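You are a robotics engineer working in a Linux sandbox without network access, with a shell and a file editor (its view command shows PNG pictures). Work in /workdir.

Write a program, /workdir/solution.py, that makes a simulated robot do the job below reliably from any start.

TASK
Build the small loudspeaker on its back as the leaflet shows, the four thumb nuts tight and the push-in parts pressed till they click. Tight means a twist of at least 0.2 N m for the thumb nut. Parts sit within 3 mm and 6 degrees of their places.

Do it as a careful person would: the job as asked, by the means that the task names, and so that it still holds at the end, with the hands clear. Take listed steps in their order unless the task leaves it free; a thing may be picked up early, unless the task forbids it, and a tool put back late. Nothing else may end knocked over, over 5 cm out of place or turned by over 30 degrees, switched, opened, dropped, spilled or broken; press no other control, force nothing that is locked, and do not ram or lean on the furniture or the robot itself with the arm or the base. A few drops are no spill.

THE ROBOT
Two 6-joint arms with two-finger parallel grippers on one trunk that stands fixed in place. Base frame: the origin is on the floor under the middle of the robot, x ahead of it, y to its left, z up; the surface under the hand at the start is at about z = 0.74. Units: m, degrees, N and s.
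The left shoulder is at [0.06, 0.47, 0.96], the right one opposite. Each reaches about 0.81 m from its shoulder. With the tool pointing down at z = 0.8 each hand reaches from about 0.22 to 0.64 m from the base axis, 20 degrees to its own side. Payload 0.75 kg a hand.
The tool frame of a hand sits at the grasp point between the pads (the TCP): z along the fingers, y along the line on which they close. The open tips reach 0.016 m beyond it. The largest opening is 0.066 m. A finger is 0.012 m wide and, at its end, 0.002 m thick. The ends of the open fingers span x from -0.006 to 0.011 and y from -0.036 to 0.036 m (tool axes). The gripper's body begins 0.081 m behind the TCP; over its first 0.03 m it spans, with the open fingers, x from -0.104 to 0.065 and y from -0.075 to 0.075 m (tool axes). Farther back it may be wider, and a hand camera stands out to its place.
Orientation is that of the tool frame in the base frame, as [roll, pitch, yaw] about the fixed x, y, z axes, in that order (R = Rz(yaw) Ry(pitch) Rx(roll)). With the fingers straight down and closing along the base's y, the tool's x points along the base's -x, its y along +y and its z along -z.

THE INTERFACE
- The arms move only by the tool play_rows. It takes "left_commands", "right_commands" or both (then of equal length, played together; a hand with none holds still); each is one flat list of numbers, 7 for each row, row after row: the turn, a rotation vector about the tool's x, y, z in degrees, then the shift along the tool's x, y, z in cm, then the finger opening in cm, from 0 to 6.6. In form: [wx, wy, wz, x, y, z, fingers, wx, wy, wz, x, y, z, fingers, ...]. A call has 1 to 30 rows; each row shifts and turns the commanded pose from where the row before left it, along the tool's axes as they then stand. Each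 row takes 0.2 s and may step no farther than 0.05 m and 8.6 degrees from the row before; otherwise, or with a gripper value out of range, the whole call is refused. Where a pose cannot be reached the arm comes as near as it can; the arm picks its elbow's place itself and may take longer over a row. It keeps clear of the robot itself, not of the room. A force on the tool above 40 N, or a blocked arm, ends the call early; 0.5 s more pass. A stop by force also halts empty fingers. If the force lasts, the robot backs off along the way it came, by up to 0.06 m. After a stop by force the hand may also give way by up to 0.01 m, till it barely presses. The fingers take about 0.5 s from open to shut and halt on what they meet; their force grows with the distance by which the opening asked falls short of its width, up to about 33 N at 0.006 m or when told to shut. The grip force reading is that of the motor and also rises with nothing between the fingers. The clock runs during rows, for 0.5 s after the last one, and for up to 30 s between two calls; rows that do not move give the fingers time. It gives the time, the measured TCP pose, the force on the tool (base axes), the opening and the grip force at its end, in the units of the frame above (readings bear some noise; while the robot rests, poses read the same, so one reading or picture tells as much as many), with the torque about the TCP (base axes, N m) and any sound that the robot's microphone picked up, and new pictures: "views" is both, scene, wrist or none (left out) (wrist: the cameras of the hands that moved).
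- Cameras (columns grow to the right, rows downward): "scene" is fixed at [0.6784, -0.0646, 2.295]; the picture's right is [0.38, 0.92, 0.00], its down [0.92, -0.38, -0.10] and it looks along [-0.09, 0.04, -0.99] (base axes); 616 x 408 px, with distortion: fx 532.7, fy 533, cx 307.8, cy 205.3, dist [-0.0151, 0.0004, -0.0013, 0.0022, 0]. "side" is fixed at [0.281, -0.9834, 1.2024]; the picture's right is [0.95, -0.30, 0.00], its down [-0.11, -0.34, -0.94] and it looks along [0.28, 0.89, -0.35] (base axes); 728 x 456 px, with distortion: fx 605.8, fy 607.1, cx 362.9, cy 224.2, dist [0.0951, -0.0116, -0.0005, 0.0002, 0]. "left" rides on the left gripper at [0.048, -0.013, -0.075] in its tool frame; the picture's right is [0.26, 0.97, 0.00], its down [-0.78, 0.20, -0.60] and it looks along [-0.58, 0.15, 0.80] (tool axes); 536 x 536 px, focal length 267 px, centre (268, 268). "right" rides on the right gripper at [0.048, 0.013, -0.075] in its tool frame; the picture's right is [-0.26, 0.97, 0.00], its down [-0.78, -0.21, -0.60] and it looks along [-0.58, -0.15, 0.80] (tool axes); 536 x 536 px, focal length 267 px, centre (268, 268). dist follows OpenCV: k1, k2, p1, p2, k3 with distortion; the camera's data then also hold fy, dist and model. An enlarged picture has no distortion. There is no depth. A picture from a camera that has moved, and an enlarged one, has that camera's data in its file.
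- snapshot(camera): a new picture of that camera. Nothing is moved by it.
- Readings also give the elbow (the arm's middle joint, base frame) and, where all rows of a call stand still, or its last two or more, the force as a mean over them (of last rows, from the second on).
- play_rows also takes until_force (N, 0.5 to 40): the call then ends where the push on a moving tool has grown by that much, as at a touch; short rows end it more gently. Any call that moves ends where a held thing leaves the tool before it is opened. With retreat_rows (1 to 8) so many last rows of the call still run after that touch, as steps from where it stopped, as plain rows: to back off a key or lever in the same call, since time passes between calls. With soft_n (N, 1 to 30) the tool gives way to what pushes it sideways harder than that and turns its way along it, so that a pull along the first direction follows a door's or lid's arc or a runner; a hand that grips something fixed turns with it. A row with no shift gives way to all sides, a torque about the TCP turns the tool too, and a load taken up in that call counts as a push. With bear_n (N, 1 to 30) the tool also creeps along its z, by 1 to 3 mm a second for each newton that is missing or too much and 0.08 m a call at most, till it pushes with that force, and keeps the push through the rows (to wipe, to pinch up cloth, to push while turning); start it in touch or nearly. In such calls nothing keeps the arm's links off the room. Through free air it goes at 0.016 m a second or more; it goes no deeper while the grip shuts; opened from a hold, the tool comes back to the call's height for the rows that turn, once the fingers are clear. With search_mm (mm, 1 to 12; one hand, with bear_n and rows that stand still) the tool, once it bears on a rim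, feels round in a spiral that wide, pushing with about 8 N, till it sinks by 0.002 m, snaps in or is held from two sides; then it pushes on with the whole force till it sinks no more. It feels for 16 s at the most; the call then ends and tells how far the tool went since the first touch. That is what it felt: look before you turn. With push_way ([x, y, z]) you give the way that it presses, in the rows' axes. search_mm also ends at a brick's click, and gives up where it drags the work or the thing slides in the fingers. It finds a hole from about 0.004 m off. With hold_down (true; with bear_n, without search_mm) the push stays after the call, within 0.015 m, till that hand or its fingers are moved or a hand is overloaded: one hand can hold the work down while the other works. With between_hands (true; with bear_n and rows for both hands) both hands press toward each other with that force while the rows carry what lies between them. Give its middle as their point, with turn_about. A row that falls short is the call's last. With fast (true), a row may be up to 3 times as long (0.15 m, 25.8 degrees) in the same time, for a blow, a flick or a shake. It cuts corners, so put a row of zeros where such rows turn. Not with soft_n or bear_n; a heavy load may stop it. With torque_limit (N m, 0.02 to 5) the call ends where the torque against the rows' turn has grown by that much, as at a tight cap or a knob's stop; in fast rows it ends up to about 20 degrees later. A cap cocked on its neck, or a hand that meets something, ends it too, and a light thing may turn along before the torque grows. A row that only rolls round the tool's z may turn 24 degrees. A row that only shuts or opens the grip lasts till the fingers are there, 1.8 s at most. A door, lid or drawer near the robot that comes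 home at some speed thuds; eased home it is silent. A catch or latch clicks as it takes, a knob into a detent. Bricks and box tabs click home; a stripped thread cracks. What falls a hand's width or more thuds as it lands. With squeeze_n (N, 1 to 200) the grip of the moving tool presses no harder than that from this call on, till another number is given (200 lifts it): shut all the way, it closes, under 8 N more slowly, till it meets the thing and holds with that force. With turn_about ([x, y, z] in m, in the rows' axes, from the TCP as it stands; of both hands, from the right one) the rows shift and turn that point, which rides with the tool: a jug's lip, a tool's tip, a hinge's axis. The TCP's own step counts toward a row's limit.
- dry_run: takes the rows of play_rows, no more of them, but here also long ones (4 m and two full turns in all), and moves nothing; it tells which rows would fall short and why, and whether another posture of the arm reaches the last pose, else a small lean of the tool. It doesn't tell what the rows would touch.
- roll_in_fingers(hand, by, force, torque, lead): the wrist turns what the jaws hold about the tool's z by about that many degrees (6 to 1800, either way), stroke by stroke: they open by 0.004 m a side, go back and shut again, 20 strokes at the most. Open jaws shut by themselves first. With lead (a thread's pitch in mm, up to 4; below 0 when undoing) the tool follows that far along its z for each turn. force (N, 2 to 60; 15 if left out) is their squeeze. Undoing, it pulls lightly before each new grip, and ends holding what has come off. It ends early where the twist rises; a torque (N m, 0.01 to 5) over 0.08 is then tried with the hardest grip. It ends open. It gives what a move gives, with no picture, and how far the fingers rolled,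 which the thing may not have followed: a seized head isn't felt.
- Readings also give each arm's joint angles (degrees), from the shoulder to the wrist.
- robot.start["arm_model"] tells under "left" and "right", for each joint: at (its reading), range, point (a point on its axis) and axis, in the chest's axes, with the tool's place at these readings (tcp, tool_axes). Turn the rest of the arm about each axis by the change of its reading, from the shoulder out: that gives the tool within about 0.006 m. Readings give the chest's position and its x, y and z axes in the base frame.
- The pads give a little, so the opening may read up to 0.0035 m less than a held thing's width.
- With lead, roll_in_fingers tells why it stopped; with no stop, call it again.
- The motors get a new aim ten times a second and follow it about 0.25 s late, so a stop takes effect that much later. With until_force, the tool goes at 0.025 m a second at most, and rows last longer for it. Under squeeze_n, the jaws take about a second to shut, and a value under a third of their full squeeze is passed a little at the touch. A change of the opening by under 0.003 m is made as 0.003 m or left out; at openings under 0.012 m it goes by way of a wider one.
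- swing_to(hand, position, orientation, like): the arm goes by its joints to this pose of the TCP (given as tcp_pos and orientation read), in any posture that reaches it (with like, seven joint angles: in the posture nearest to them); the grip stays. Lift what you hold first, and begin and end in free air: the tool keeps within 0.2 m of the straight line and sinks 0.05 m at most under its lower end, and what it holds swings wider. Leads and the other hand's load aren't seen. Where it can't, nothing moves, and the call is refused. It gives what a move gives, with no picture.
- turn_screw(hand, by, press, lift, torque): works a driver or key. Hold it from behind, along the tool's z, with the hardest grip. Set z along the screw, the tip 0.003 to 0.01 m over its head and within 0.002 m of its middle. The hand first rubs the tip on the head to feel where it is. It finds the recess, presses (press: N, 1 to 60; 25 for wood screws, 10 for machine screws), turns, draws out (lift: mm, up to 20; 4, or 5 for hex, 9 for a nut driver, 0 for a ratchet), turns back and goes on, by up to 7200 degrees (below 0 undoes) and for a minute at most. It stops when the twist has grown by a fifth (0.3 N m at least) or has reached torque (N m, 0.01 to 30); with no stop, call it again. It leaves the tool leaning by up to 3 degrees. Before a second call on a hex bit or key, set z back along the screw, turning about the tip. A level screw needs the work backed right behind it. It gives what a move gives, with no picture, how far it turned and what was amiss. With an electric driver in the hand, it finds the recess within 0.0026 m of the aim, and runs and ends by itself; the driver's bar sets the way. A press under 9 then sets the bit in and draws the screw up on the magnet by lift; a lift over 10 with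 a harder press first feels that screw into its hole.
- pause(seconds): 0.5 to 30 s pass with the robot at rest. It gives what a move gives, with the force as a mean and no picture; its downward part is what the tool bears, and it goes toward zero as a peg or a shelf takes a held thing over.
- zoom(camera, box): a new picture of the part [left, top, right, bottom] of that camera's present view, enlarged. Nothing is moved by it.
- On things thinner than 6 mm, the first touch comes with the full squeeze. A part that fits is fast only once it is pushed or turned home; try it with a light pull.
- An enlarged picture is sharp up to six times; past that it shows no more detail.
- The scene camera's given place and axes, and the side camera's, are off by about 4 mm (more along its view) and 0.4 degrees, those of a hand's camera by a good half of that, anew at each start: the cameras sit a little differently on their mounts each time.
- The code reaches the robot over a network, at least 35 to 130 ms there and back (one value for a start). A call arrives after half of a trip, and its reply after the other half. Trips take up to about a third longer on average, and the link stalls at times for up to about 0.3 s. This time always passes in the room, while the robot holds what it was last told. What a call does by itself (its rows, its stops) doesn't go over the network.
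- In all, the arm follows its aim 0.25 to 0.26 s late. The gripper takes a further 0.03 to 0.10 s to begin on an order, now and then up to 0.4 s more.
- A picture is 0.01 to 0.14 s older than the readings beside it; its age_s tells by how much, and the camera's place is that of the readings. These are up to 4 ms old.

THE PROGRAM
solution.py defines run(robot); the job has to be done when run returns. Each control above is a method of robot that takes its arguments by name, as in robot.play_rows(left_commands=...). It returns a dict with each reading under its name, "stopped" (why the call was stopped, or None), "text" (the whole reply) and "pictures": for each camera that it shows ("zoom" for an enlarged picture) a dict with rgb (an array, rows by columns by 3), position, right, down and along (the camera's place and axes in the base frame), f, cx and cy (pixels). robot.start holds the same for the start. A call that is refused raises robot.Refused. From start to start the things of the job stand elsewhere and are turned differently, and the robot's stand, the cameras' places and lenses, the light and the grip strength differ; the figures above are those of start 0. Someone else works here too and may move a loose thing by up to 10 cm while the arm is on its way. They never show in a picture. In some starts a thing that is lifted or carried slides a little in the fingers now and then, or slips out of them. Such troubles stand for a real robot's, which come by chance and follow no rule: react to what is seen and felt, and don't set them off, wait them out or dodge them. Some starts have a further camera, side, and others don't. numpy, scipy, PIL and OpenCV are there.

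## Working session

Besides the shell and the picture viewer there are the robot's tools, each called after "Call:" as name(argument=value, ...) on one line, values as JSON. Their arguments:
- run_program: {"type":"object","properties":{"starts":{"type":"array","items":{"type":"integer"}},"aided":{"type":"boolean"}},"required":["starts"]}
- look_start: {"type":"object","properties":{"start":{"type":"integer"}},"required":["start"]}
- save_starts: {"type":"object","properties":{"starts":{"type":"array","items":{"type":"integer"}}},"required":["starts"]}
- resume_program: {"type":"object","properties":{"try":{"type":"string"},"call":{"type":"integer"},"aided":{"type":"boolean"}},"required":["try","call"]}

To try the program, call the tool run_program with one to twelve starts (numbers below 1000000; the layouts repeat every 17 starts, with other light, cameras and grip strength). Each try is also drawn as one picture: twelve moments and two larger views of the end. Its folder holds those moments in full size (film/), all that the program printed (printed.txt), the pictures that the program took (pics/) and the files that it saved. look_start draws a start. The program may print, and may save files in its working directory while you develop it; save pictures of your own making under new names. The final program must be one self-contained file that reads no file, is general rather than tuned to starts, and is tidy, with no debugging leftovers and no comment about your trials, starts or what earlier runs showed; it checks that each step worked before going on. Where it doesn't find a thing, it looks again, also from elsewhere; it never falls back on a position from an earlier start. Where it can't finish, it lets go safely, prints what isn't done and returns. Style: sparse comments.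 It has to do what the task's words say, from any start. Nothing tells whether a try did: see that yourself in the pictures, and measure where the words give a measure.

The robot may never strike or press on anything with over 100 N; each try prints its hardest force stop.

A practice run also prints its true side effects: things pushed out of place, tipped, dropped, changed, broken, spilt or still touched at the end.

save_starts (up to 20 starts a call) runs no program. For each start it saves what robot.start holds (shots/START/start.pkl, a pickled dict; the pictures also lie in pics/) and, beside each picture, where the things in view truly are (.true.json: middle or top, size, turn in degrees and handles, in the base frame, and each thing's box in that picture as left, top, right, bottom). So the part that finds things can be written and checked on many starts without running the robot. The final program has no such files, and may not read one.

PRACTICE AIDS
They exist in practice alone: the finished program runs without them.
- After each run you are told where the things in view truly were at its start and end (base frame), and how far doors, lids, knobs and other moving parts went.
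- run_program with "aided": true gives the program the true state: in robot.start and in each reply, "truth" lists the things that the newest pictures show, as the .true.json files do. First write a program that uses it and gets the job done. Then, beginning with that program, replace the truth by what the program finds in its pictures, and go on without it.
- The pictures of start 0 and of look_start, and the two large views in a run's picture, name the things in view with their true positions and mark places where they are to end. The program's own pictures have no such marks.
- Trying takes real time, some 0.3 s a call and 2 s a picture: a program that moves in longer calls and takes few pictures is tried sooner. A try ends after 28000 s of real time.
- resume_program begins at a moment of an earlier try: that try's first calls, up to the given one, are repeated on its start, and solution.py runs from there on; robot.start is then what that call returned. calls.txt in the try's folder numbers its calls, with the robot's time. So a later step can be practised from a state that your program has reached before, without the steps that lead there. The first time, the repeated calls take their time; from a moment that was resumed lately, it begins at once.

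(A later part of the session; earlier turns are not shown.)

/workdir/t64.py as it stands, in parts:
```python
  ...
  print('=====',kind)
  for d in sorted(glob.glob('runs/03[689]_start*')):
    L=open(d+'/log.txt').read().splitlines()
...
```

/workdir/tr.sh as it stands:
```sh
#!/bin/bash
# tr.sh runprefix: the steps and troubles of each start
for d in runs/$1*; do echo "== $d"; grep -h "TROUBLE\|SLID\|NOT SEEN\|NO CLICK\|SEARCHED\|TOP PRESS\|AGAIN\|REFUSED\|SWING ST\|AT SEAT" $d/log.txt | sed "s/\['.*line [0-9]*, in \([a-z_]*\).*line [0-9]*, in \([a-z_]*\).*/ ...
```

Call:
run_program(starts=[156,164,165,166,167,168,169,170,171,172,173,174], aided=true)

```text
start 156: the program ran to its end; ended at 1009 s after 572 calls; force stops 0; side effects: none; picture: runs/040_start156/film.png
truly, at the start (base frame, m): speaker cabinet middle [0.443, 0.127, 0.785], turned -177.0 degrees; damping block middle [0.487, 0.468, 0.752], turned -151.0 degrees; damping block middle [0.585, 0.517, 0.752], turned -174.0 degrees; speaker baffle middle [0.569, -0.345, 0.759], turned 41.0 degrees; crossover board middle [0.477, 0.32, 0.752], turned -50.0 degrees; thumb nut middle [0.528, -0.056, 0.747], turned 76.0 degrees; thumb nut middle [0.327, -0.007, 0.747], turned -90.0 degrees; thumb nut middle [0.432, -0.035, 0.747], turned -172.0 degrees; thumb nut middle [0.52, -0.15, 0.747], turned 167.0 degrees; woofer middle [0.335, 0.403, 0.775], turned 75.0 degrees; tweeter middle [0.612, 0.432, 0.756], turned 19.0 degrees; bass vent middle [0.705, 0.545, 0.755], turned -81.0 degrees; bass vent middle [0.774, 0.46, 0.755], turned 138.0 degrees; level knob middle [0.345, -0.133, 0.749], turned 71.0 degrees
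truly, at the end (base frame, m): speaker cabinet middle [0.297, 0.051, 0.785], turned -92.0 degrees; damping block middle [0.277, 0.101, 0.762], turned -92.0 degrees; damping block middle [0.324, 0.1, 0.762], turned 88.0 degrees; speaker baffle middle [0.297, 0.051, 0.824], turned -92.0 degrees; thumb nut middle [0.366, 0.162, 0.831], turned -163.0 degrees; thumb nut middle [0.238, 0.167, 0.831], turned 39.0 degrees; thumb nut middle [0.357, -0.065, 0.831], turned -51.0 degrees; thumb nut middle [0.229, -0.061, 0.831], turned -79.0 degrees; woofer middle [0.299, 0.101, 0.815], turned 103.0 degrees; tweeter middle [0.295, -0.007, 0.818], turned 71.0 degrees; bass vent middle [0.246, 0.023, 0.808], turned -4.0 degrees; bass vent middle [0.346, 0.019, 0.808], turned 148.0 degrees; level knob middle [0.293, -0.057, 0.836], turned 68.0 degrees
troubles 1 cpu 101

start 164: the program ran to its end; ended at 1145 s after 655 calls; force stops 0; side effects: none; picture: runs/040_start164/film.png
truly, at the start (base frame, m): speaker cabinet middle [0.431, 0.052, 0.785], turned -51.0 degrees; damping block middle [0.466, 0.467, 0.752], turned 46.0 degrees; damping block middle [0.717, 0.387, 0.752], turned 71.0 degrees; speaker baffle middle [0.729, -0.353, 0.763], turned 111.0 degrees; crossover board middle [0.648, 0.135, 0.752], turned 93.0 degrees; thumb nut middle [0.515, -0.296, 0.747], turned 173.0 degrees; thumb nut middle [0.424, -0.217, 0.747], turned 143.0 degrees; thumb nut middle [0.448, -0.151, 0.747], turned -59.0 degrees; thumb nut middle [0.637, -0.094, 0.747], turned 120.0 degrees; woofer middle [0.538, 0.314, 0.775], turned -108.0 degrees; tweeter middle [0.691, 0.463, 0.756], turned -170.0 degrees; bass vent middle [0.319, 0.299, 0.755], turned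 -55.0 degrees; bass vent middle [0.38, 0.39, 0.755], turned -140.0 degrees; level knob middle [0.527, -0.178, 0.749], turned -157.0 degrees; baffle rest middle [0.646, -0.27, 0.747], turned -86.0 degrees
truly, at the end (base frame, m): speaker cabinet middle [0.295, 0.042, 0.785], turned -88.0 degrees; damping block middle [0.27, 0.091, 0.762], turned 92.0 degrees; damping block middle [0.316, 0.093, 0.762], turned -88.0 degrees; speaker baffle middle [0.294, 0.041, 0.824], turned -88.0 degrees; crossover board middle [0.297, -0.03, 0.769], turned -88.0 degrees; thumb nut middle [0.363, -0.07, 0.831], turned -66.0 degrees; thumb nut middle [0.355, 0.158, 0.831], turned -102.0 degrees; thumb nut middle [0.227, 0.154, 0.831], turned 92.0 degrees; thumb nut middle [0.235, -0.074, 0.831], turned -106.0 degrees; woofer middle [0.292, 0.091, 0.815], turned -77.0 degrees; tweeter middle [0.296, -0.016, 0.818], turned 1.0 degrees; bass vent middle [0.345, 0.013, 0.808], turned -111.0 degrees; bass vent middle [0.245, 0.01, 0.808], turned -155.0 degrees; level knob middle [0.297, -0.066, 0.836], turned -65.0 degrees
troubles 2 cpu 112

start 165: the program ran to its end; ended at 1085 s after 611 calls; force stops 0; side effects: none; picture: runs/040_start165/film.png
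truly, at the start (base frame, m): speaker cabinet middle [0.433, -0.01, 0.785], turned -132.0 degrees; damping block middle [0.58, 0.466, 0.752], turned 89.0 degrees; damping block middle [0.305, 0.299, 0.752], turned 117.0 degrees; speaker baffle middle [0.598, -0.458, 0.765], turned 32.0 degrees; crossover board middle [0.61, 0.347, 0.752], turned -170.0 degrees; thumb nut middle [0.321, -0.197, 0.747], turned 97.0 degrees; thumb nut middle [0.568, -0.211, 0.747], turned 59.0 degrees; thumb nut middle [0.647, -0.16, 0.747], turned 79.0 degrees; thumb nut middle [0.527, -0.465, 0.747], turned 157.0 degrees; woofer middle [0.606, 0.219, 0.775], turned 90.0 degrees; tweeter middle [0.468, 0.315, 0.756], turned -9.0 degrees; bass vent middle [0.642, 0.049, 0.755], turned -58.0 degrees; bass vent middle [0.415, 0.398, 0.755], turned -129.0 degrees; level knob middle [0.643, -0.061, 0.749], turned -146.0 degrees; baffle rest middle [0.664, -0.345, 0.747], turned -90.0 degrees
truly, at the end (base frame, m): speaker cabinet middle [0.299, 0.045, 0.785], turned -90.0 degrees; damping block middle [0.275, 0.095, 0.762], turned 91.0 degrees; damping block middle [0.323, 0.094, 0.762], turned -90.0 degrees; speaker baffle middle [0.298, 0.044, 0.824], turned -90.0 degrees; thumb nut middle [0.235, 0.159, 0.831], turned -142.0 degrees; thumb nut middle [0.363, 0.158, 0.831], turned -98.0 degrees; thumb nut middle [0.234, -0.069, 0.831], turned -154.0 degrees; thumb nut middle [0.362, -0.07, 0.831], turned -66.0 degrees; woofer middle [0.298, 0.094, 0.815], turned 120.0 degrees; tweeter middle [0.298, -0.014, 0.818], turned 176.0 degrees; bass vent middle [0.348, 0.014, 0.808], turned 18.0 degrees; bass vent middle [0.248, 0.014, 0.808], turned -32.0 degrees; level knob middle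 [0.298, -0.064, 0.836], turned -16.0 degrees
troubles 1 cpu 89

start 166: the program ran to its end; ended at 1053 s after 617 calls; force stops 1, the hardest at 40 N; side effects: none; picture: runs/040_start166/film.png
truly, at the start (base frame, m): speaker cabinet middle [0.384, 0.065, 0.785], turned -94.0 degrees; damping block middle [0.606, 0.477, 0.752], turned -175.0 degrees; damping block middle [0.465, 0.284, 0.752], turned 119.0 degrees; speaker baffle middle [0.673, -0.365, 0.766], turned -105.0 degrees; crossover board middle [0.62, -0.029, 0.752], turned 146.0 degrees; thumb nut middle [0.471, -0.258, 0.747], turned 87.0 degrees; thumb nut middle [0.524, -0.057, 0.747], turned 16.0 degrees; thumb nut middle [0.545, -0.116, 0.747], turned -26.0 degrees; thumb nut middle [0.329, -0.284, 0.747], turned -35.0 degrees; woofer middle [0.639, 0.238, 0.775], turned -74.0 degrees; tweeter middle [0.285, 0.477, 0.756], turned -145.0 degrees; bass vent middle [0.527, 0.374, 0.755], turned -132.0 degrees; bass vent middle [0.442, 0.436, 0.755], turned 77.0 degrees; level knob middle [0.529, 0.114, 0.749], turned 157.0 degrees
truly, at the end (base frame, m): speaker cabinet middle [0.292, 0.06, 0.785], turned -90.0 degrees; damping block middle [0.316, 0.109, 0.762], turned -90.0 degrees; speaker baffle middle [0.292, 0.059, 0.824], turned -90.0 degrees; crossover board middle [0.292, -0.012, 0.769], turned -90.0 degrees; thumb nut middle [0.356, -0.054, 0.831], turned -151.0 degrees; thumb nut middle [0.228, 0.174, 0.831], turned 142.0 degrees; thumb nut middle [0.356, 0.174, 0.831], turned -6.0 degrees; thumb nut middle [0.228, -0.054, 0.831], turned 99.0 degrees; woofer middle [0.292, 0.109, 0.815], turned -120.0 degrees; tweeter middle [0.292, 0.001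, 0.818], turned -85.0 degrees; bass vent middle [0.342, 0.029, 0.808], turned -9.0 degrees; bass vent middle [0.242, 0.029, 0.808], turned -121.0 degrees; level knob middle [0.293, -0.049, 0.836], turned 156.0 degrees
troubles 2 cpu 97

start 167: the program ran to its end; ended at 1114 s after 653 calls; force stops 0; side effects: none; picture: runs/040_start167/film.png
truly, at the start (base frame, m): speaker cabinet middle [0.518, -0.071, 0.785], turned -88.0 degrees; damping block middle [0.515, 0.299, 0.752], turned 79.0 degrees; damping block middle [0.615, 0.293, 0.752], turned -178.0 degrees; speaker baffle middle [0.548, -0.36, 0.76], turned 11.0 degrees; crossover board middle [0.481, 0.194, 0.752], turned -19.0 degrees; thumb nut middle [0.54, -0.26, 0.747], turned 77.0 degrees; thumb nut middle [0.328, -0.091, 0.747], turned -169.0 degrees; thumb nut middle [0.669, -0.143, 0.747], turned -130.0 degrees; thumb nut middle [0.335, -0.297, 0.747], turned 163.0 degrees; woofer middle [0.345, 0.274, 0.775], turned -83.0 degrees; tweeter middle [0.612, 0.174, 0.756], turned 100.0 degrees; bass vent middle [0.719, 0.346, 0.755], turned -120.0 degrees; bass vent middle [0.37, 0.386, 0.755], turned -73.0 degrees; level knob middle [0.407, -0.074, 0.749], turned -137.0 degrees
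truly, at the end (base frame, m): speaker cabinet middle [0.295, 0.046, 0.785], turned -96.0 degrees; damping block middle [0.276, 0.099, 0.762], turned 84.0 degrees; damping block middle [0.323, 0.094, 0.762], turned -96.0 degrees; speaker baffle middle [0.294, 0.045, 0.824], turned -96.0 degrees; crossover board middle [0.287, -0.026, 0.769], turned -97.0 degrees; thumb nut middle [0.219, -0.061, 0.831], turned -168.0 degrees; thumb nut middle [0.243, 0.166, 0.831], turned -64.0 degrees; thumb nut middle [0.37, 0.153, 0.831], turned -137.0 degrees; thumb nut middle [0.346, -0.074, 0.831], turned -65.0 degrees; woofer middle [0.299, 0.095, 0.815], turned 123.0 degrees; tweeter middle [0.288, -0.012, 0.818], turned -99.0 degrees; bass vent middle [0.34, 0.01, 0.808], turned -30.0 degrees; bass vent middle [0.241, 0.021, 0.808], turned -149.0 degrees; level knob middle [0.282, -0.062, 0.836], turned -121.0 degrees
troubles 1 cpu 100

start 168: the program ran to its end; ended at 1159 s after 665 calls; force stops 0; side effects: none; picture: runs/040_start168/film.png
truly, at the start (base frame, m): speaker cabinet middle [0.524, -0.092, 0.785], turned -11.0 degrees; damping block middle [0.346, 0.25, 0.752], turned 64.0 degrees; damping block middle [0.646, 0.228, 0.752], turned -88.0 degrees; speaker baffle middle [0.762, -0.404, 0.761], turned 28.0 degrees; crossover board middle [0.484, 0.333, 0.752], turned -70.0 degrees; thumb nut middle [0.513, -0.368, 0.747], turned 12.0 degrees; thumb nut middle [0.449, -0.35, 0.747], turned -96.0 degrees; thumb nut middle [0.4, -0.276, 0.747], turned 86.0 degrees; thumb nut middle [0.488, -0.418, 0.747], turned 52.0 degrees; woofer middle [0.357, 0.125, 0.775], turned -174.0 degrees; tweeter middle [0.543, 0.077, 0.756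], turned 97.0 degrees; bass vent middle [0.608, 0.461, 0.755], turned -113.0 degrees; bass vent middle [0.729, 0.44, 0.755], turned 106.0 degrees; level knob middle [0.562, -0.362, 0.749], turned 7.0 degrees
truly, at the end (base frame, m): speaker cabinet middle [0.307, 0.05, 0.785], turned -89.0 degrees; damping block middle [0.282, 0.099, 0.762], turned 91.0 degrees; damping block middle [0.33, 0.101, 0.762], turned 90.0 degrees; speaker baffle middle [0.307, 0.05, 0.824], turned -89.0 degrees; crossover board middle [0.307, -0.022, 0.769], turned -90.0 degrees; thumb nut middle [0.244, -0.064, 0.831], turned 171.0 degrees; thumb nut middle [0.37, 0.165, 0.831], turned 60.0 degrees; thumb nut middle [0.242, 0.164, 0.831], turned -142.0 degrees; thumb nut middle [0.372, -0.063, 0.831], turned -156.0 degrees; woofer middle [0.306, 0.1, 0.815], turned 143.0 degrees; tweeter middle [0.308, -0.008, 0.818], turned -154.0 degrees; bass vent middle [0.257, 0.019, 0.808], turned 129.0 degrees; bass vent middle [0.357, 0.02, 0.808], turned 38.0 degrees; level knob middle [0.308, -0.058, 0.836], turned -168.0 degrees
troubles 2 cpu 105

start 169: the program ran to its end; ended at 1142 s after 684 calls; force stops 0; side effects: none; picture: runs/040_start169/film.png
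truly, at the start (base frame, m): speaker cabinet middle [0.561, 0.004, 0.785], turned -1.0 degrees; damping block middle [0.724, 0.32, 0.752], turned -11.0 degrees; damping block middle [0.634, 0.256, 0.752], turned -93.0 degrees; speaker baffle middle [0.636, -0.426, 0.764], turned -141.0 degrees; crossover board middle [0.645, 0.157, 0.752], turned 168.0 degrees; thumb nut middle [0.391, -0.121, 0.747], turned -30.0 degrees; thumb nut middle [0.38, 0.073, 0.747], turned -75.0 degrees; thumb nut middle [0.423, -0.415, 0.747], turned 98.0 degrees; thumb nut middle [0.385, -0.208, 0.747], turned -170.0 degrees; woofer middle [0.477, 0.177, 0.775], turned -17.0 degrees; tweeter middle [0.354, 0.178, 0.756], turned -2.0 degrees; bass vent middle [0.524, 0.391, 0.755], turned -2.0 degrees; bass vent middle [0.379, 0.406, 0.755], turned -28.0 degrees; level knob middle [0.442, -0.36, 0.749], turned -79.0 degrees; baffle rest middle [0.589, -0.348, 0.747], turned -97.0 degrees
truly, at the end (base frame, m): speaker cabinet middle [0.296, 0.048, 0.785], turned -95.0 degrees; damping block middle [0.324, 0.095, 0.762], turned -95.0 degrees; damping block middle [0.276, 0.099, 0.762], turned -94.0 degrees; speaker baffle middle [0.297, 0.047, 0.824], turned -95.0 degrees; thumb nut middle [0.37, 0.157, 0.831], turned 115.0 degrees; thumb nut middle [0.242, 0.167, 0.831], turned -4.0 degrees; thumb nut middle [0.351, -0.071, 0.831], turned -150.0 degrees; thumb nut middle [0.223, -0.06, 0.831], turned -53.0 degrees; woofer middle [0.301, 0.097, 0.815], turned -19.0 degrees; tweeter middle [0.292, -0.011, 0.818], turned 8.0 degrees; bass vent middle [0.245, 0.021, 0.808], turned 76.0 degrees; bass vent middle [0.344, 0.013, 0.808], turned -14.0 degrees; level knob middle [0.288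, -0.06, 0.836], turned 97.0 degrees
troubles 1 cpu 94

start 170: the program ran to its end; ended at 1054 s after 635 calls; force stops 1, the hardest at 46 N; side effects: none; picture: runs/040_start170/film.png
truly, at the start (base frame, m): speaker cabinet middle [0.601, -0.062, 0.785], turned 175.0 degrees; damping block middle [0.554, 0.399, 0.752], turned 102.0 degrees; damping block middle [0.694, 0.346, 0.752], turned -21.0 degrees; speaker baffle middle [0.671, -0.322, 0.756], turned -149.0 degrees; crossover board middle [0.714, 0.238, 0.752], turned 103.0 degrees; thumb nut middle [0.48, -0.249, 0.747], turned -178.0 degrees; thumb nut middle [0.405, -0.08, 0.747], turned 170.0 degrees; thumb nut middle [0.475, -0.394, 0.747], turned -180.0 degrees; thumb nut middle [0.372, -0.026, 0.747], turned -150.0 degrees; woofer middle [0.488, 0.252, 0.775], turned -1.0 degrees; tweeter middle [0.514, 0.143, 0.756], turned 87.0 degrees; bass vent middle [0.603, 0.153, 0.755], turned -173.0 degrees; bass vent middle [0.38, 0.346, 0.755], turned -105.0 degrees; level knob middle [0.41, -0.268, 0.749], turned 12.0 degrees
truly, at the end (base frame, m): speaker cabinet middle [0.292, 0.045, 0.785], turned -93.0 degrees; damping block middle [0.271, 0.096, 0.762], turned 88.0 degrees; damping block middle [0.318, 0.093, 0.762], turned -92.0 degrees; speaker baffle middle [0.291, 0.044, 0.824], turned -93.0 degrees; crossover board middle [0.289, -0.027, 0.769], turned -93.0 degrees; thumb nut middle [0.223, -0.066, 0.831], turned -57.0 degrees; thumb nut middle [0.233, 0.162, 0.831], turned -47.0 degrees; thumb nut middle [0.361, 0.156, 0.831], turned -36.0 degrees; thumb nut middle [0.351, -0.072, 0.831], turned -34.0 degrees; woofer middle [0.293, 0.094, 0.815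], turned -63.0 degrees; tweeter middle [0.289, -0.014, 0.818], turned 70.0 degrees; bass vent middle [0.34, 0.012, 0.808], turned -10.0 degrees; bass vent middle [0.24, 0.017, 0.808], turned -150.0 degrees; level knob middle [0.286, -0.063, 0.836], turned 108.0 degrees
troubles 0 cpu 78

start 171: the program ran to its end; ended at 1127 s after 652 calls; force stops 0; side effects: none; picture: runs/040_start171/film.png
truly, at the start (base frame, m): speaker cabinet middle [0.416, -0.154, 0.785], turned -174.0 degrees; damping block middle [0.647, -0.074, 0.752], turned -49.0 degrees; damping block middle [0.563, 0.009, 0.752], turned -76.0 degrees; speaker baffle middle [0.765, -0.413, 0.763], turned 154.0 degrees; crossover board middle [0.662, 0.113, 0.752], turned 125.0 degrees; thumb nut middle [0.59, -0.542, 0.747], turned 21.0 degrees; thumb nut middle [0.437, -0.358, 0.747], turned -43.0 degrees; thumb nut middle [0.399, -0.308, 0.747], turned 98.0 degrees; thumb nut middle [0.314, -0.357, 0.747], turned 64.0 degrees; woofer middle [0.362, 0.126, 0.775], turned -42.0 degrees; tweeter middle [0.526, 0.15, 0.756], turned -110.0 degrees; bass vent middle [0.505, 0.489, 0.755], turned -136.0 degrees; bass vent middle [0.5, 0.239, 0.755], turned 34.0 degrees; level knob middle [0.403, 0.015, 0.749], turned 5.0 degrees; baffle rest middle [0.729, -0.357, 0.747], turned -91.0 degrees
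truly, at the end (base frame, m): speaker cabinet middle [0.3, 0.014, 0.785], turned 92.0 degrees; damping block middle [0.279, -0.037, 0.762], turned -88.0 degrees; speaker baffle middle [0.3, 0.013, 0.824], turned 92.0 degrees; crossover board middle [0.298, 0.086, 0.769], turned 92.0 degrees; thumb nut middle [0.239, -0.102, 0.831], turned -49.0 degrees; thumb nut middle [0.367, -0.098, 0.831], turned -139.0 degrees; thumb nut middle [0.233, 0.126, 0.831], turned 87.0 degrees; thumb nut middle [0.361, 0.13, 0.831], turned 5.0 degrees; woofer middle [0.302, -0.037, 0.815], turned 4.0 degrees; tweeter middle [0.299, 0.071, 0.818], turned 86.0 degrees; bass vent middle [0.249, 0.042, 0.808], turned -131.0 degrees; bass vent middle [0.349, 0.045, 0.808], turned 160.0 degrees; level knob middle [0.297, 0.121, 0.836], turned 78.0 degrees
troubles 0 cpu 83

start 172: the program ran to its end; ended at 1058 s after 606 calls; force stops 0; side effects: none; picture: runs/040_start172/film.png
truly, at the start (base frame, m): speaker cabinet middle [0.553, 0.13, 0.785], turned -89.0 degrees; damping block middle [0.643, 0.482, 0.752], turned 80.0 degrees; damping block middle [0.552, 0.481, 0.752], turned -90.0 degrees; speaker baffle middle [0.685, -0.295, 0.765], turned 152.0 degrees; crossover board middle [0.762, 0.532, 0.752], turned 159.0 degrees; thumb nut middle [0.405, 0.064, 0.747], turned 64.0 degrees; thumb nut middle [0.407, -0.102, 0.747], turned 131.0 degrees; thumb nut middle [0.515, -0.053, 0.747], turned -22.0 degrees; thumb nut middle [0.372, -0.218, 0.747], turned -135.0 degrees; woofer middle [0.635, 0.373, 0.775], turned 174.0 degrees; tweeter middle [0.521, 0.338, 0.756], turned 14.0 degrees; bass vent middle [0.47, 0.493, 0.755], turned 139.0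 degrees; bass vent middle [0.427, 0.368, 0.755], turned 5.0 degrees; baffle rest middle [0.651, -0.196, 0.747], turned -97.0 degrees
truly, at the end (base frame, m): speaker cabinet middle [0.301, 0.058, 0.785], turned -89.0 degrees; damping block middle [0.324, 0.108, 0.762], turned -89.0 degrees; damping block middle [0.277, 0.109, 0.762], turned -89.0 degrees; speaker baffle middle [0.301, 0.058, 0.824], turned -89.0 degrees; crossover board middle [0.301, -0.014, 0.769], turned -90.0 degrees; thumb nut middle [0.236, 0.172, 0.831], turned -174.0 degrees; thumb nut middle [0.364, 0.173, 0.831], turned -93.0 degrees; thumb nut middle [0.238, -0.056, 0.831], turned 114.0 degrees; thumb nut middle [0.366, -0.055, 0.831], turned 9.0 degrees; woofer middle [0.301, 0.108, 0.815], turned -35.0 degrees; tweeter middle [0.302, 0.0, 0.818], turned 149.0 degrees; bass vent middle [0.252, 0.028, 0.807], turned -83.0 degrees; bass vent middle [0.352, 0.029, 0.808], turned 127.0 degrees; level knob middle [0.302, -0.05, 0.836], turned 66.0 degrees
troubles 0 cpu 77

start 173: the program ran to its end; ended at 989 s after 561 calls; force stops 0; side effects: none; picture: runs/040_start173/film.png
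truly, at the start (base frame, m): speaker cabinet middle [0.443, 0.127, 0.785], turned -177.0 degrees; damping block middle [0.487, 0.468, 0.752], turned -151.0 degrees; damping block middle [0.585, 0.517, 0.752], turned -174.0 degrees; speaker baffle middle [0.569, -0.345, 0.759], turned 41.0 degrees; crossover board middle [0.477, 0.32, 0.752], turned -50.0 degrees; thumb nut middle [0.528, -0.056, 0.747], turned 76.0 degrees; thumb nut middle [0.327, -0.007, 0.747], turned -90.0 degrees; thumb nut middle [0.432, -0.035, 0.747], turned -172.0 degrees; thumb nut middle [0.52, -0.15, 0.747], turned 167.0 degrees; woofer middle [0.335, 0.403, 0.775], turned 75.0 degrees; tweeter middle [0.612, 0.432, 0.756], turned 19.0 degrees; bass vent middle [0.705, 0.545, 0.755], turned -81.0 degrees; bass vent middle [0.774, 0.46, 0.755], turned 138.0 degrees; level knob middle [0.345, -0.133, 0.749], turned 71.0 degrees; leaflet middle [0.792, 0.197, 0.873], turned -91.0 degrees
truly, at the end (base frame, m): speaker cabinet middle [0.305, 0.05, 0.785], turned -91.0 degrees; damping block middle [0.282, 0.1, 0.762], turned -91.0 degrees; damping block middle [0.33, 0.099, 0.762], turned 89.0 degrees; speaker baffle middle [0.305, 0.05, 0.824], turned -92.0 degrees; thumb nut middle [0.372, 0.162, 0.831], turned -170.0 degrees; thumb nut middle [0.244, 0.166, 0.831], turned 46.0 degrees; thumb nut middle [0.366, -0.066, 0.831], turned -51.0 degrees; thumb nut middle [0.238, -0.062, 0.831], turned -80.0 degrees; woofer middle [0.307, 0.1, 0.815], turned 103.0 degrees; tweeter middle [0.303, -0.008, 0.818], turned -28.0 degrees; bass vent middle [0.254, 0.022, 0.808], turned -57.0 degrees; bass vent middle [0.354, 0.019, 0.808], turned -57.0 degrees; level knob middle [0.302, -0.058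, 0.836], turned 85.0 degrees
troubles 0 cpu 91

start 174: the program ran to its end; ended at 1000 s after 586 calls; force stops 0; side effects: none; picture: runs/040_start174/film.png
truly, at the start (base frame, m): speaker cabinet middle [0.565, -0.08, 0.785], turned -87.0 degrees; damping block middle [0.463, 0.235, 0.752], turned 83.0 degrees; damping block middle [0.619, 0.351, 0.752], turned -48.0 degrees; speaker baffle middle [0.609, -0.576, 0.752], turned 146.0 degrees; crossover board middle [0.494, 0.147, 0.752], turned -154.0 degrees; thumb nut middle [0.46, -0.264, 0.747], turned -83.0 degrees; thumb nut middle [0.38, -0.186, 0.747], turned 78.0 degrees; thumb nut middle [0.581, -0.259, 0.747], turned 27.0 degrees; thumb nut middle [0.47, -0.327, 0.747], turned 32.0 degrees; woofer middle [0.466, 0.479, 0.775], turned 28.0 degrees; tweeter middle [0.748, 0.288, 0.756], turned 0.0 degrees; bass vent middle [0.356, 0.032, 0.755], turned 175.0 degrees; bass vent middle [0.338, 0.172, 0.755], turned 40.0 degrees; level knob middle [0.44, -0.023, 0.749], turned 58.0 degrees
truly, at the end (base frame, m): speaker cabinet middle [0.297, 0.046, 0.785], turned -93.0 degrees; damping block middle [0.277, 0.097, 0.762], turned 87.0 degrees; damping block middle [0.324, 0.093, 0.762], turned 87.0 degrees; speaker baffle middle [0.297, 0.045, 0.824], turned -93.0 degrees; crossover board middle [0.293, -0.026, 0.769], turned -94.0 degrees; thumb nut middle [0.354, -0.072, 0.831], turned 38.0 degrees; thumb nut middle [0.24, 0.163, 0.831], turned 145.0 degrees; thumb nut middle [0.368, 0.156, 0.831], turned -154.0 degrees; thumb nut middle [0.227, -0.064, 0.831], turned 149.0 degrees; woofer middle [0.3, 0.095, 0.815], turned 25.0 degrees; tweeter middle [0.294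, -0.013, 0.818], turned -137.0 degrees; bass vent middle [0.345, 0.012, 0.808], turned -11.0 degrees; bass vent middle [0.246, 0.018, 0.808], turned 21.0 degrees; level knob middle [0.291, -0.063, 0.836], turned -139.0 degrees
troubles 0 cpu 87
```

```bash
cd /workdir; W=130 ./tr.sh 040 | sed 's/[0-9]* SLID [^;]*;//g'; grep -c SLID runs/040_start*/log.txt | tr '\n' ' '; sed -i 's/03\[689\]_start/040_start/' t64.py; python3 t64.py tweeter knob | cut -c1-150
```

```text
== runs/040_start156
380 !! the tweeter is not where it was (fetch take);505 REFUSED [ 5. 53. -43. -36. 34. 48.] [ -18. 49. -34. 39. 95. -117.] [0.781 0.472 0.924] [0.575 0.436 0.89 ];
== runs/040_start164
58 REFUSED [-21. 54. -48. -37. 54. 61.] [ -47. 50. -40. 35. 98. -122.] [0.657 0.133 0.914] [0.49 0.175 0.897];198 LOAD NOT SEEN;199 !! the nut slipped out of the fingers (swing_joints hear);275 !! the nut is not where it was (fetch take);584 REFUSED [ -4. 23. 31. -43. 56. -40.] [-27. 33. 7. -25. 94. 155.] [0.363 0.334 0.806] [0.308 0.252 0.859];
== runs/040_start165
275 !! the nut is not where it was (fetch take);437 TOP PRESSED -2.153;527 REFUSED [-31. 58. -43. -27. 37. 46.] [-23. 40. -15. -43. 73. -65.] [0.634 0.058 0.847] [0.476 0.157 0.873];563 TOP PRESSED -0.679;577 REFUSED [ 37. 53. -39. -14. 24. 13.] [ 19. 48. -29. 39. 90. -122.] [ 0.651 -0.049 0.904] [ 0.491 -0.187 0.877];
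== runs/040_start166
66 !! the board is not where it was (fetch take);135 AGAIN;308 REFUSED [ 48. 50. -34. -43. 66. 97.] [ 43. 60. -47. 42. 65. -79.] [ 0.55 -0.106 0.873] [0.44 0.054 0.843];468 !! the cabinet is not where it was (align see_miss);
== runs/040_start167
420 !! the tweeter slipped out of the fingers (send hear);
== runs/040_start168
88 !! the board is not where it was (fetch take);523 !! the left arm was stopped (descend play);640 TOP PRESSED -1.13;
== runs/040_start169
539 !! the fingers did not close on the vent (relay take);599 TOP PRESSED 0.152;
== runs/040_start170
188 AGAIN;
== runs/040_start171
142 REFUSED [ 49. 53. -44. -30. 44. 57.] [ 21. 37. -12. 48. 70. -108.] [0.571 0.005 0.898] [ 0.484 -0.156 0.895];294 REFUSED [ 41. 31. 1. -29. 90. 145.] [ 43. 57. -44. 47. 50. -64.] [ 0.399 -0.302 0.874] [0.479 0.077 0.877];401 REFUSED [24. 29. 13. 1. 87. -1.] [ 44. 61. -47. 40. 51. 121.] [ 0.328 -0.346 0.838] [0.479 0.073 0.84 ];551 AGAIN;580 TOP PRESSED -1.225;
== runs/040_start172
105 REFUSED [ 7. 46. -44. -10. 42. -168.] [-42. 43. -38. 34. 102. 61.] [0.759 0.537 0.978] [0.499 0.225 0.952];201 REFUSED [ 16. 44. -36. -11. 71. -127.] [ 12. 22. 4. 5. 49. 166.] [ 0.633 -0.341 0.895] [ 0.532 -0.355 0.887];
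== runs/040_start173

== runs/040_start174
229 REFUSED [ 37. 44. -17. -4. 102. -4.] [ 45. 58. -42. 36. 46. 124.] [ 0.38 -0.243 0.846] [0.474 0.07 0.831];522 TOP PRESSED -1.03;
runs/040_start156/log.txt:4 runs/040_start164/log.txt:3 runs/040_start165/log.txt:5 runs/040_start166/log.txt:0 runs/040_start167/log.txt:1 runs/040_start168/log.txt:2 runs/040_start169/log.txt:3 runs/040_start170/log.txt:2 runs/040_start171/log.txt:2 runs/040_start172/log.txt:1 runs/040_start173/log.txt:0 runs/040_start174/log.txt:1 ===== tweeter
040_start156 422 est [-0.5  0.6] true [ 1. -1.] err [ 1.5 -1.6] [17.6, 'SNK:2.2', 'P14:1.2', 'P28:0.8']
040_start164 478 est [0.3 0.6] true [0. 1.] err [-0.3  0.4] [15.4, 'SNK:2.7', 'P14:2.3', 'P28:-0.1']
040_start165 420 est [-0.6  0. ] true [ 1. -1.] err [ 1.6 -1. ] [19.1, 14.5, 'SNK:2.9', 'P14:2.8', 'P28:3.6']
040_start166 432 est [-0.7  0.1] true [ 0. -1.] err [ 0.7 -1.1] [16.8, 'SNK:2.5', 'P14:1.7', 'P28:-1.1']
040_start167 486 est [ 0.5 -0.6] true [0. 0.] err [-0.5  0.6] [17.9, 'SNK:2.6', 'P14:2.0', 'P28:-0.5']
040_start168 461 est [0.2 0.8] true [0. 1.] err [-0.2  0.2] [17.0, 'SNK:2.2', 'P14:1.4', 'P28:0.8']
040_start169 496 est [0.7 0.1] true [1. 0.] err [ 0.3 -0.1] [16.5, 'SNK:1.6', 'P14:0.9', 'P28:0.6']
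040_start170 481 est [0.7 0.6] true [1. 2.] err [0.3 1.4] [17.3, 'SNK:2.6', 'P14:2.1', 'P28:0.4']
040_start171 477 est [ 0.4 -0.3] true [ 1. -1.] err [ 0.6 -0.7] [15.8, 'SNK:2.1', 'P14:2.0', 'P28:-1.6']
040_start172 435 est [0.1 0.2] true [0. 1.] err [-0.1  0.8] [16.1, 'SNK:2.5', 'P14:2.0', 'P28:1.0']
040_start173 406 est [0.4 0.1] true [ 1. -1.] err [ 0.6 -1.1] [15.5, 'SNK:2.6', 'P14:2.3', 'P28:0.3']
040_start174 458 est [-0.4  0.5] true [1. 0.] err [ 1.4 -0.5] [16.0, 'SNK:5.1', 'P14:1.9', 'P28:1.1']
===== knob
040_start156 563 est [-0.6  0.1] true [-1.  0.] err [-0.4 -0.1] [5.3, 'SNK:0.4', 'P14:-1.4']
040_start164 646 est [-0.5  0.1] true [0. 0.] err [ 0.5 -0.1] [3.8, 'SNK:1.5', 'P14:-0.7']
040_start165 600 est [ 0.3 -0. ] true [0. 0.] err [-0.3  0. ] [8.0, 0.6, 'SNK:0.4', 'P14:-0.8']
040_start166 608 est [-0.2  0.3] true [0. 0.] err [ 0.2 -0.3] [4.1, 'SNK:0.3', 'P14:-0.7']
040_start167 644 est [-0.  -0.2] true [ 0. -1.] err [ 0.  -0.8] [5.4, 'SNK:1.3', 'P14:-1.2']
040_start168 656 est [ 0.2 -0.2] true [ 0. -1.] err [-0.2 -0.8] [5.4, 'SNK:0.8', 'P14:-1.8']
040_start169 675 est [ 0.1 -0.1] true [ 0. -1.] err [-0.1 -0.9] [4.0, 'SNK:1.8', 'P14:-1.1']
040_start170 622 est [ 0.2 -0.6] true [2. 1.] err [1.8 1.6] [8.0, 7.6, -1.0, 'SNK:-1.4', 'P14:-2.6']
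040_start171 641 est [ 0.5 -0.8] true [ 1. -1.] err [ 0.5 -0.2] [6.8, 0.8, 'SNK:-0.2', 'P14:-1.5']
040_start172 595 est [ 0.4 -0.2] true [ 2. -1.] err [ 1.6 -0.8] [7.4, -0.1, 'SNK:-0.2', 'P14:-1.4']
040_start173 552 est [-0.1  0.1] true [-1.  0.] err [-0.9 -0.1] [4.4, 'SNK:1.3', 'P14:-1.6']
040_start174 577 est [-0.1  0.4] true [0. 0.] err [ 0.1 -0.4] [5.9, 'SNK:1.4', 'P14:-1.8']
```

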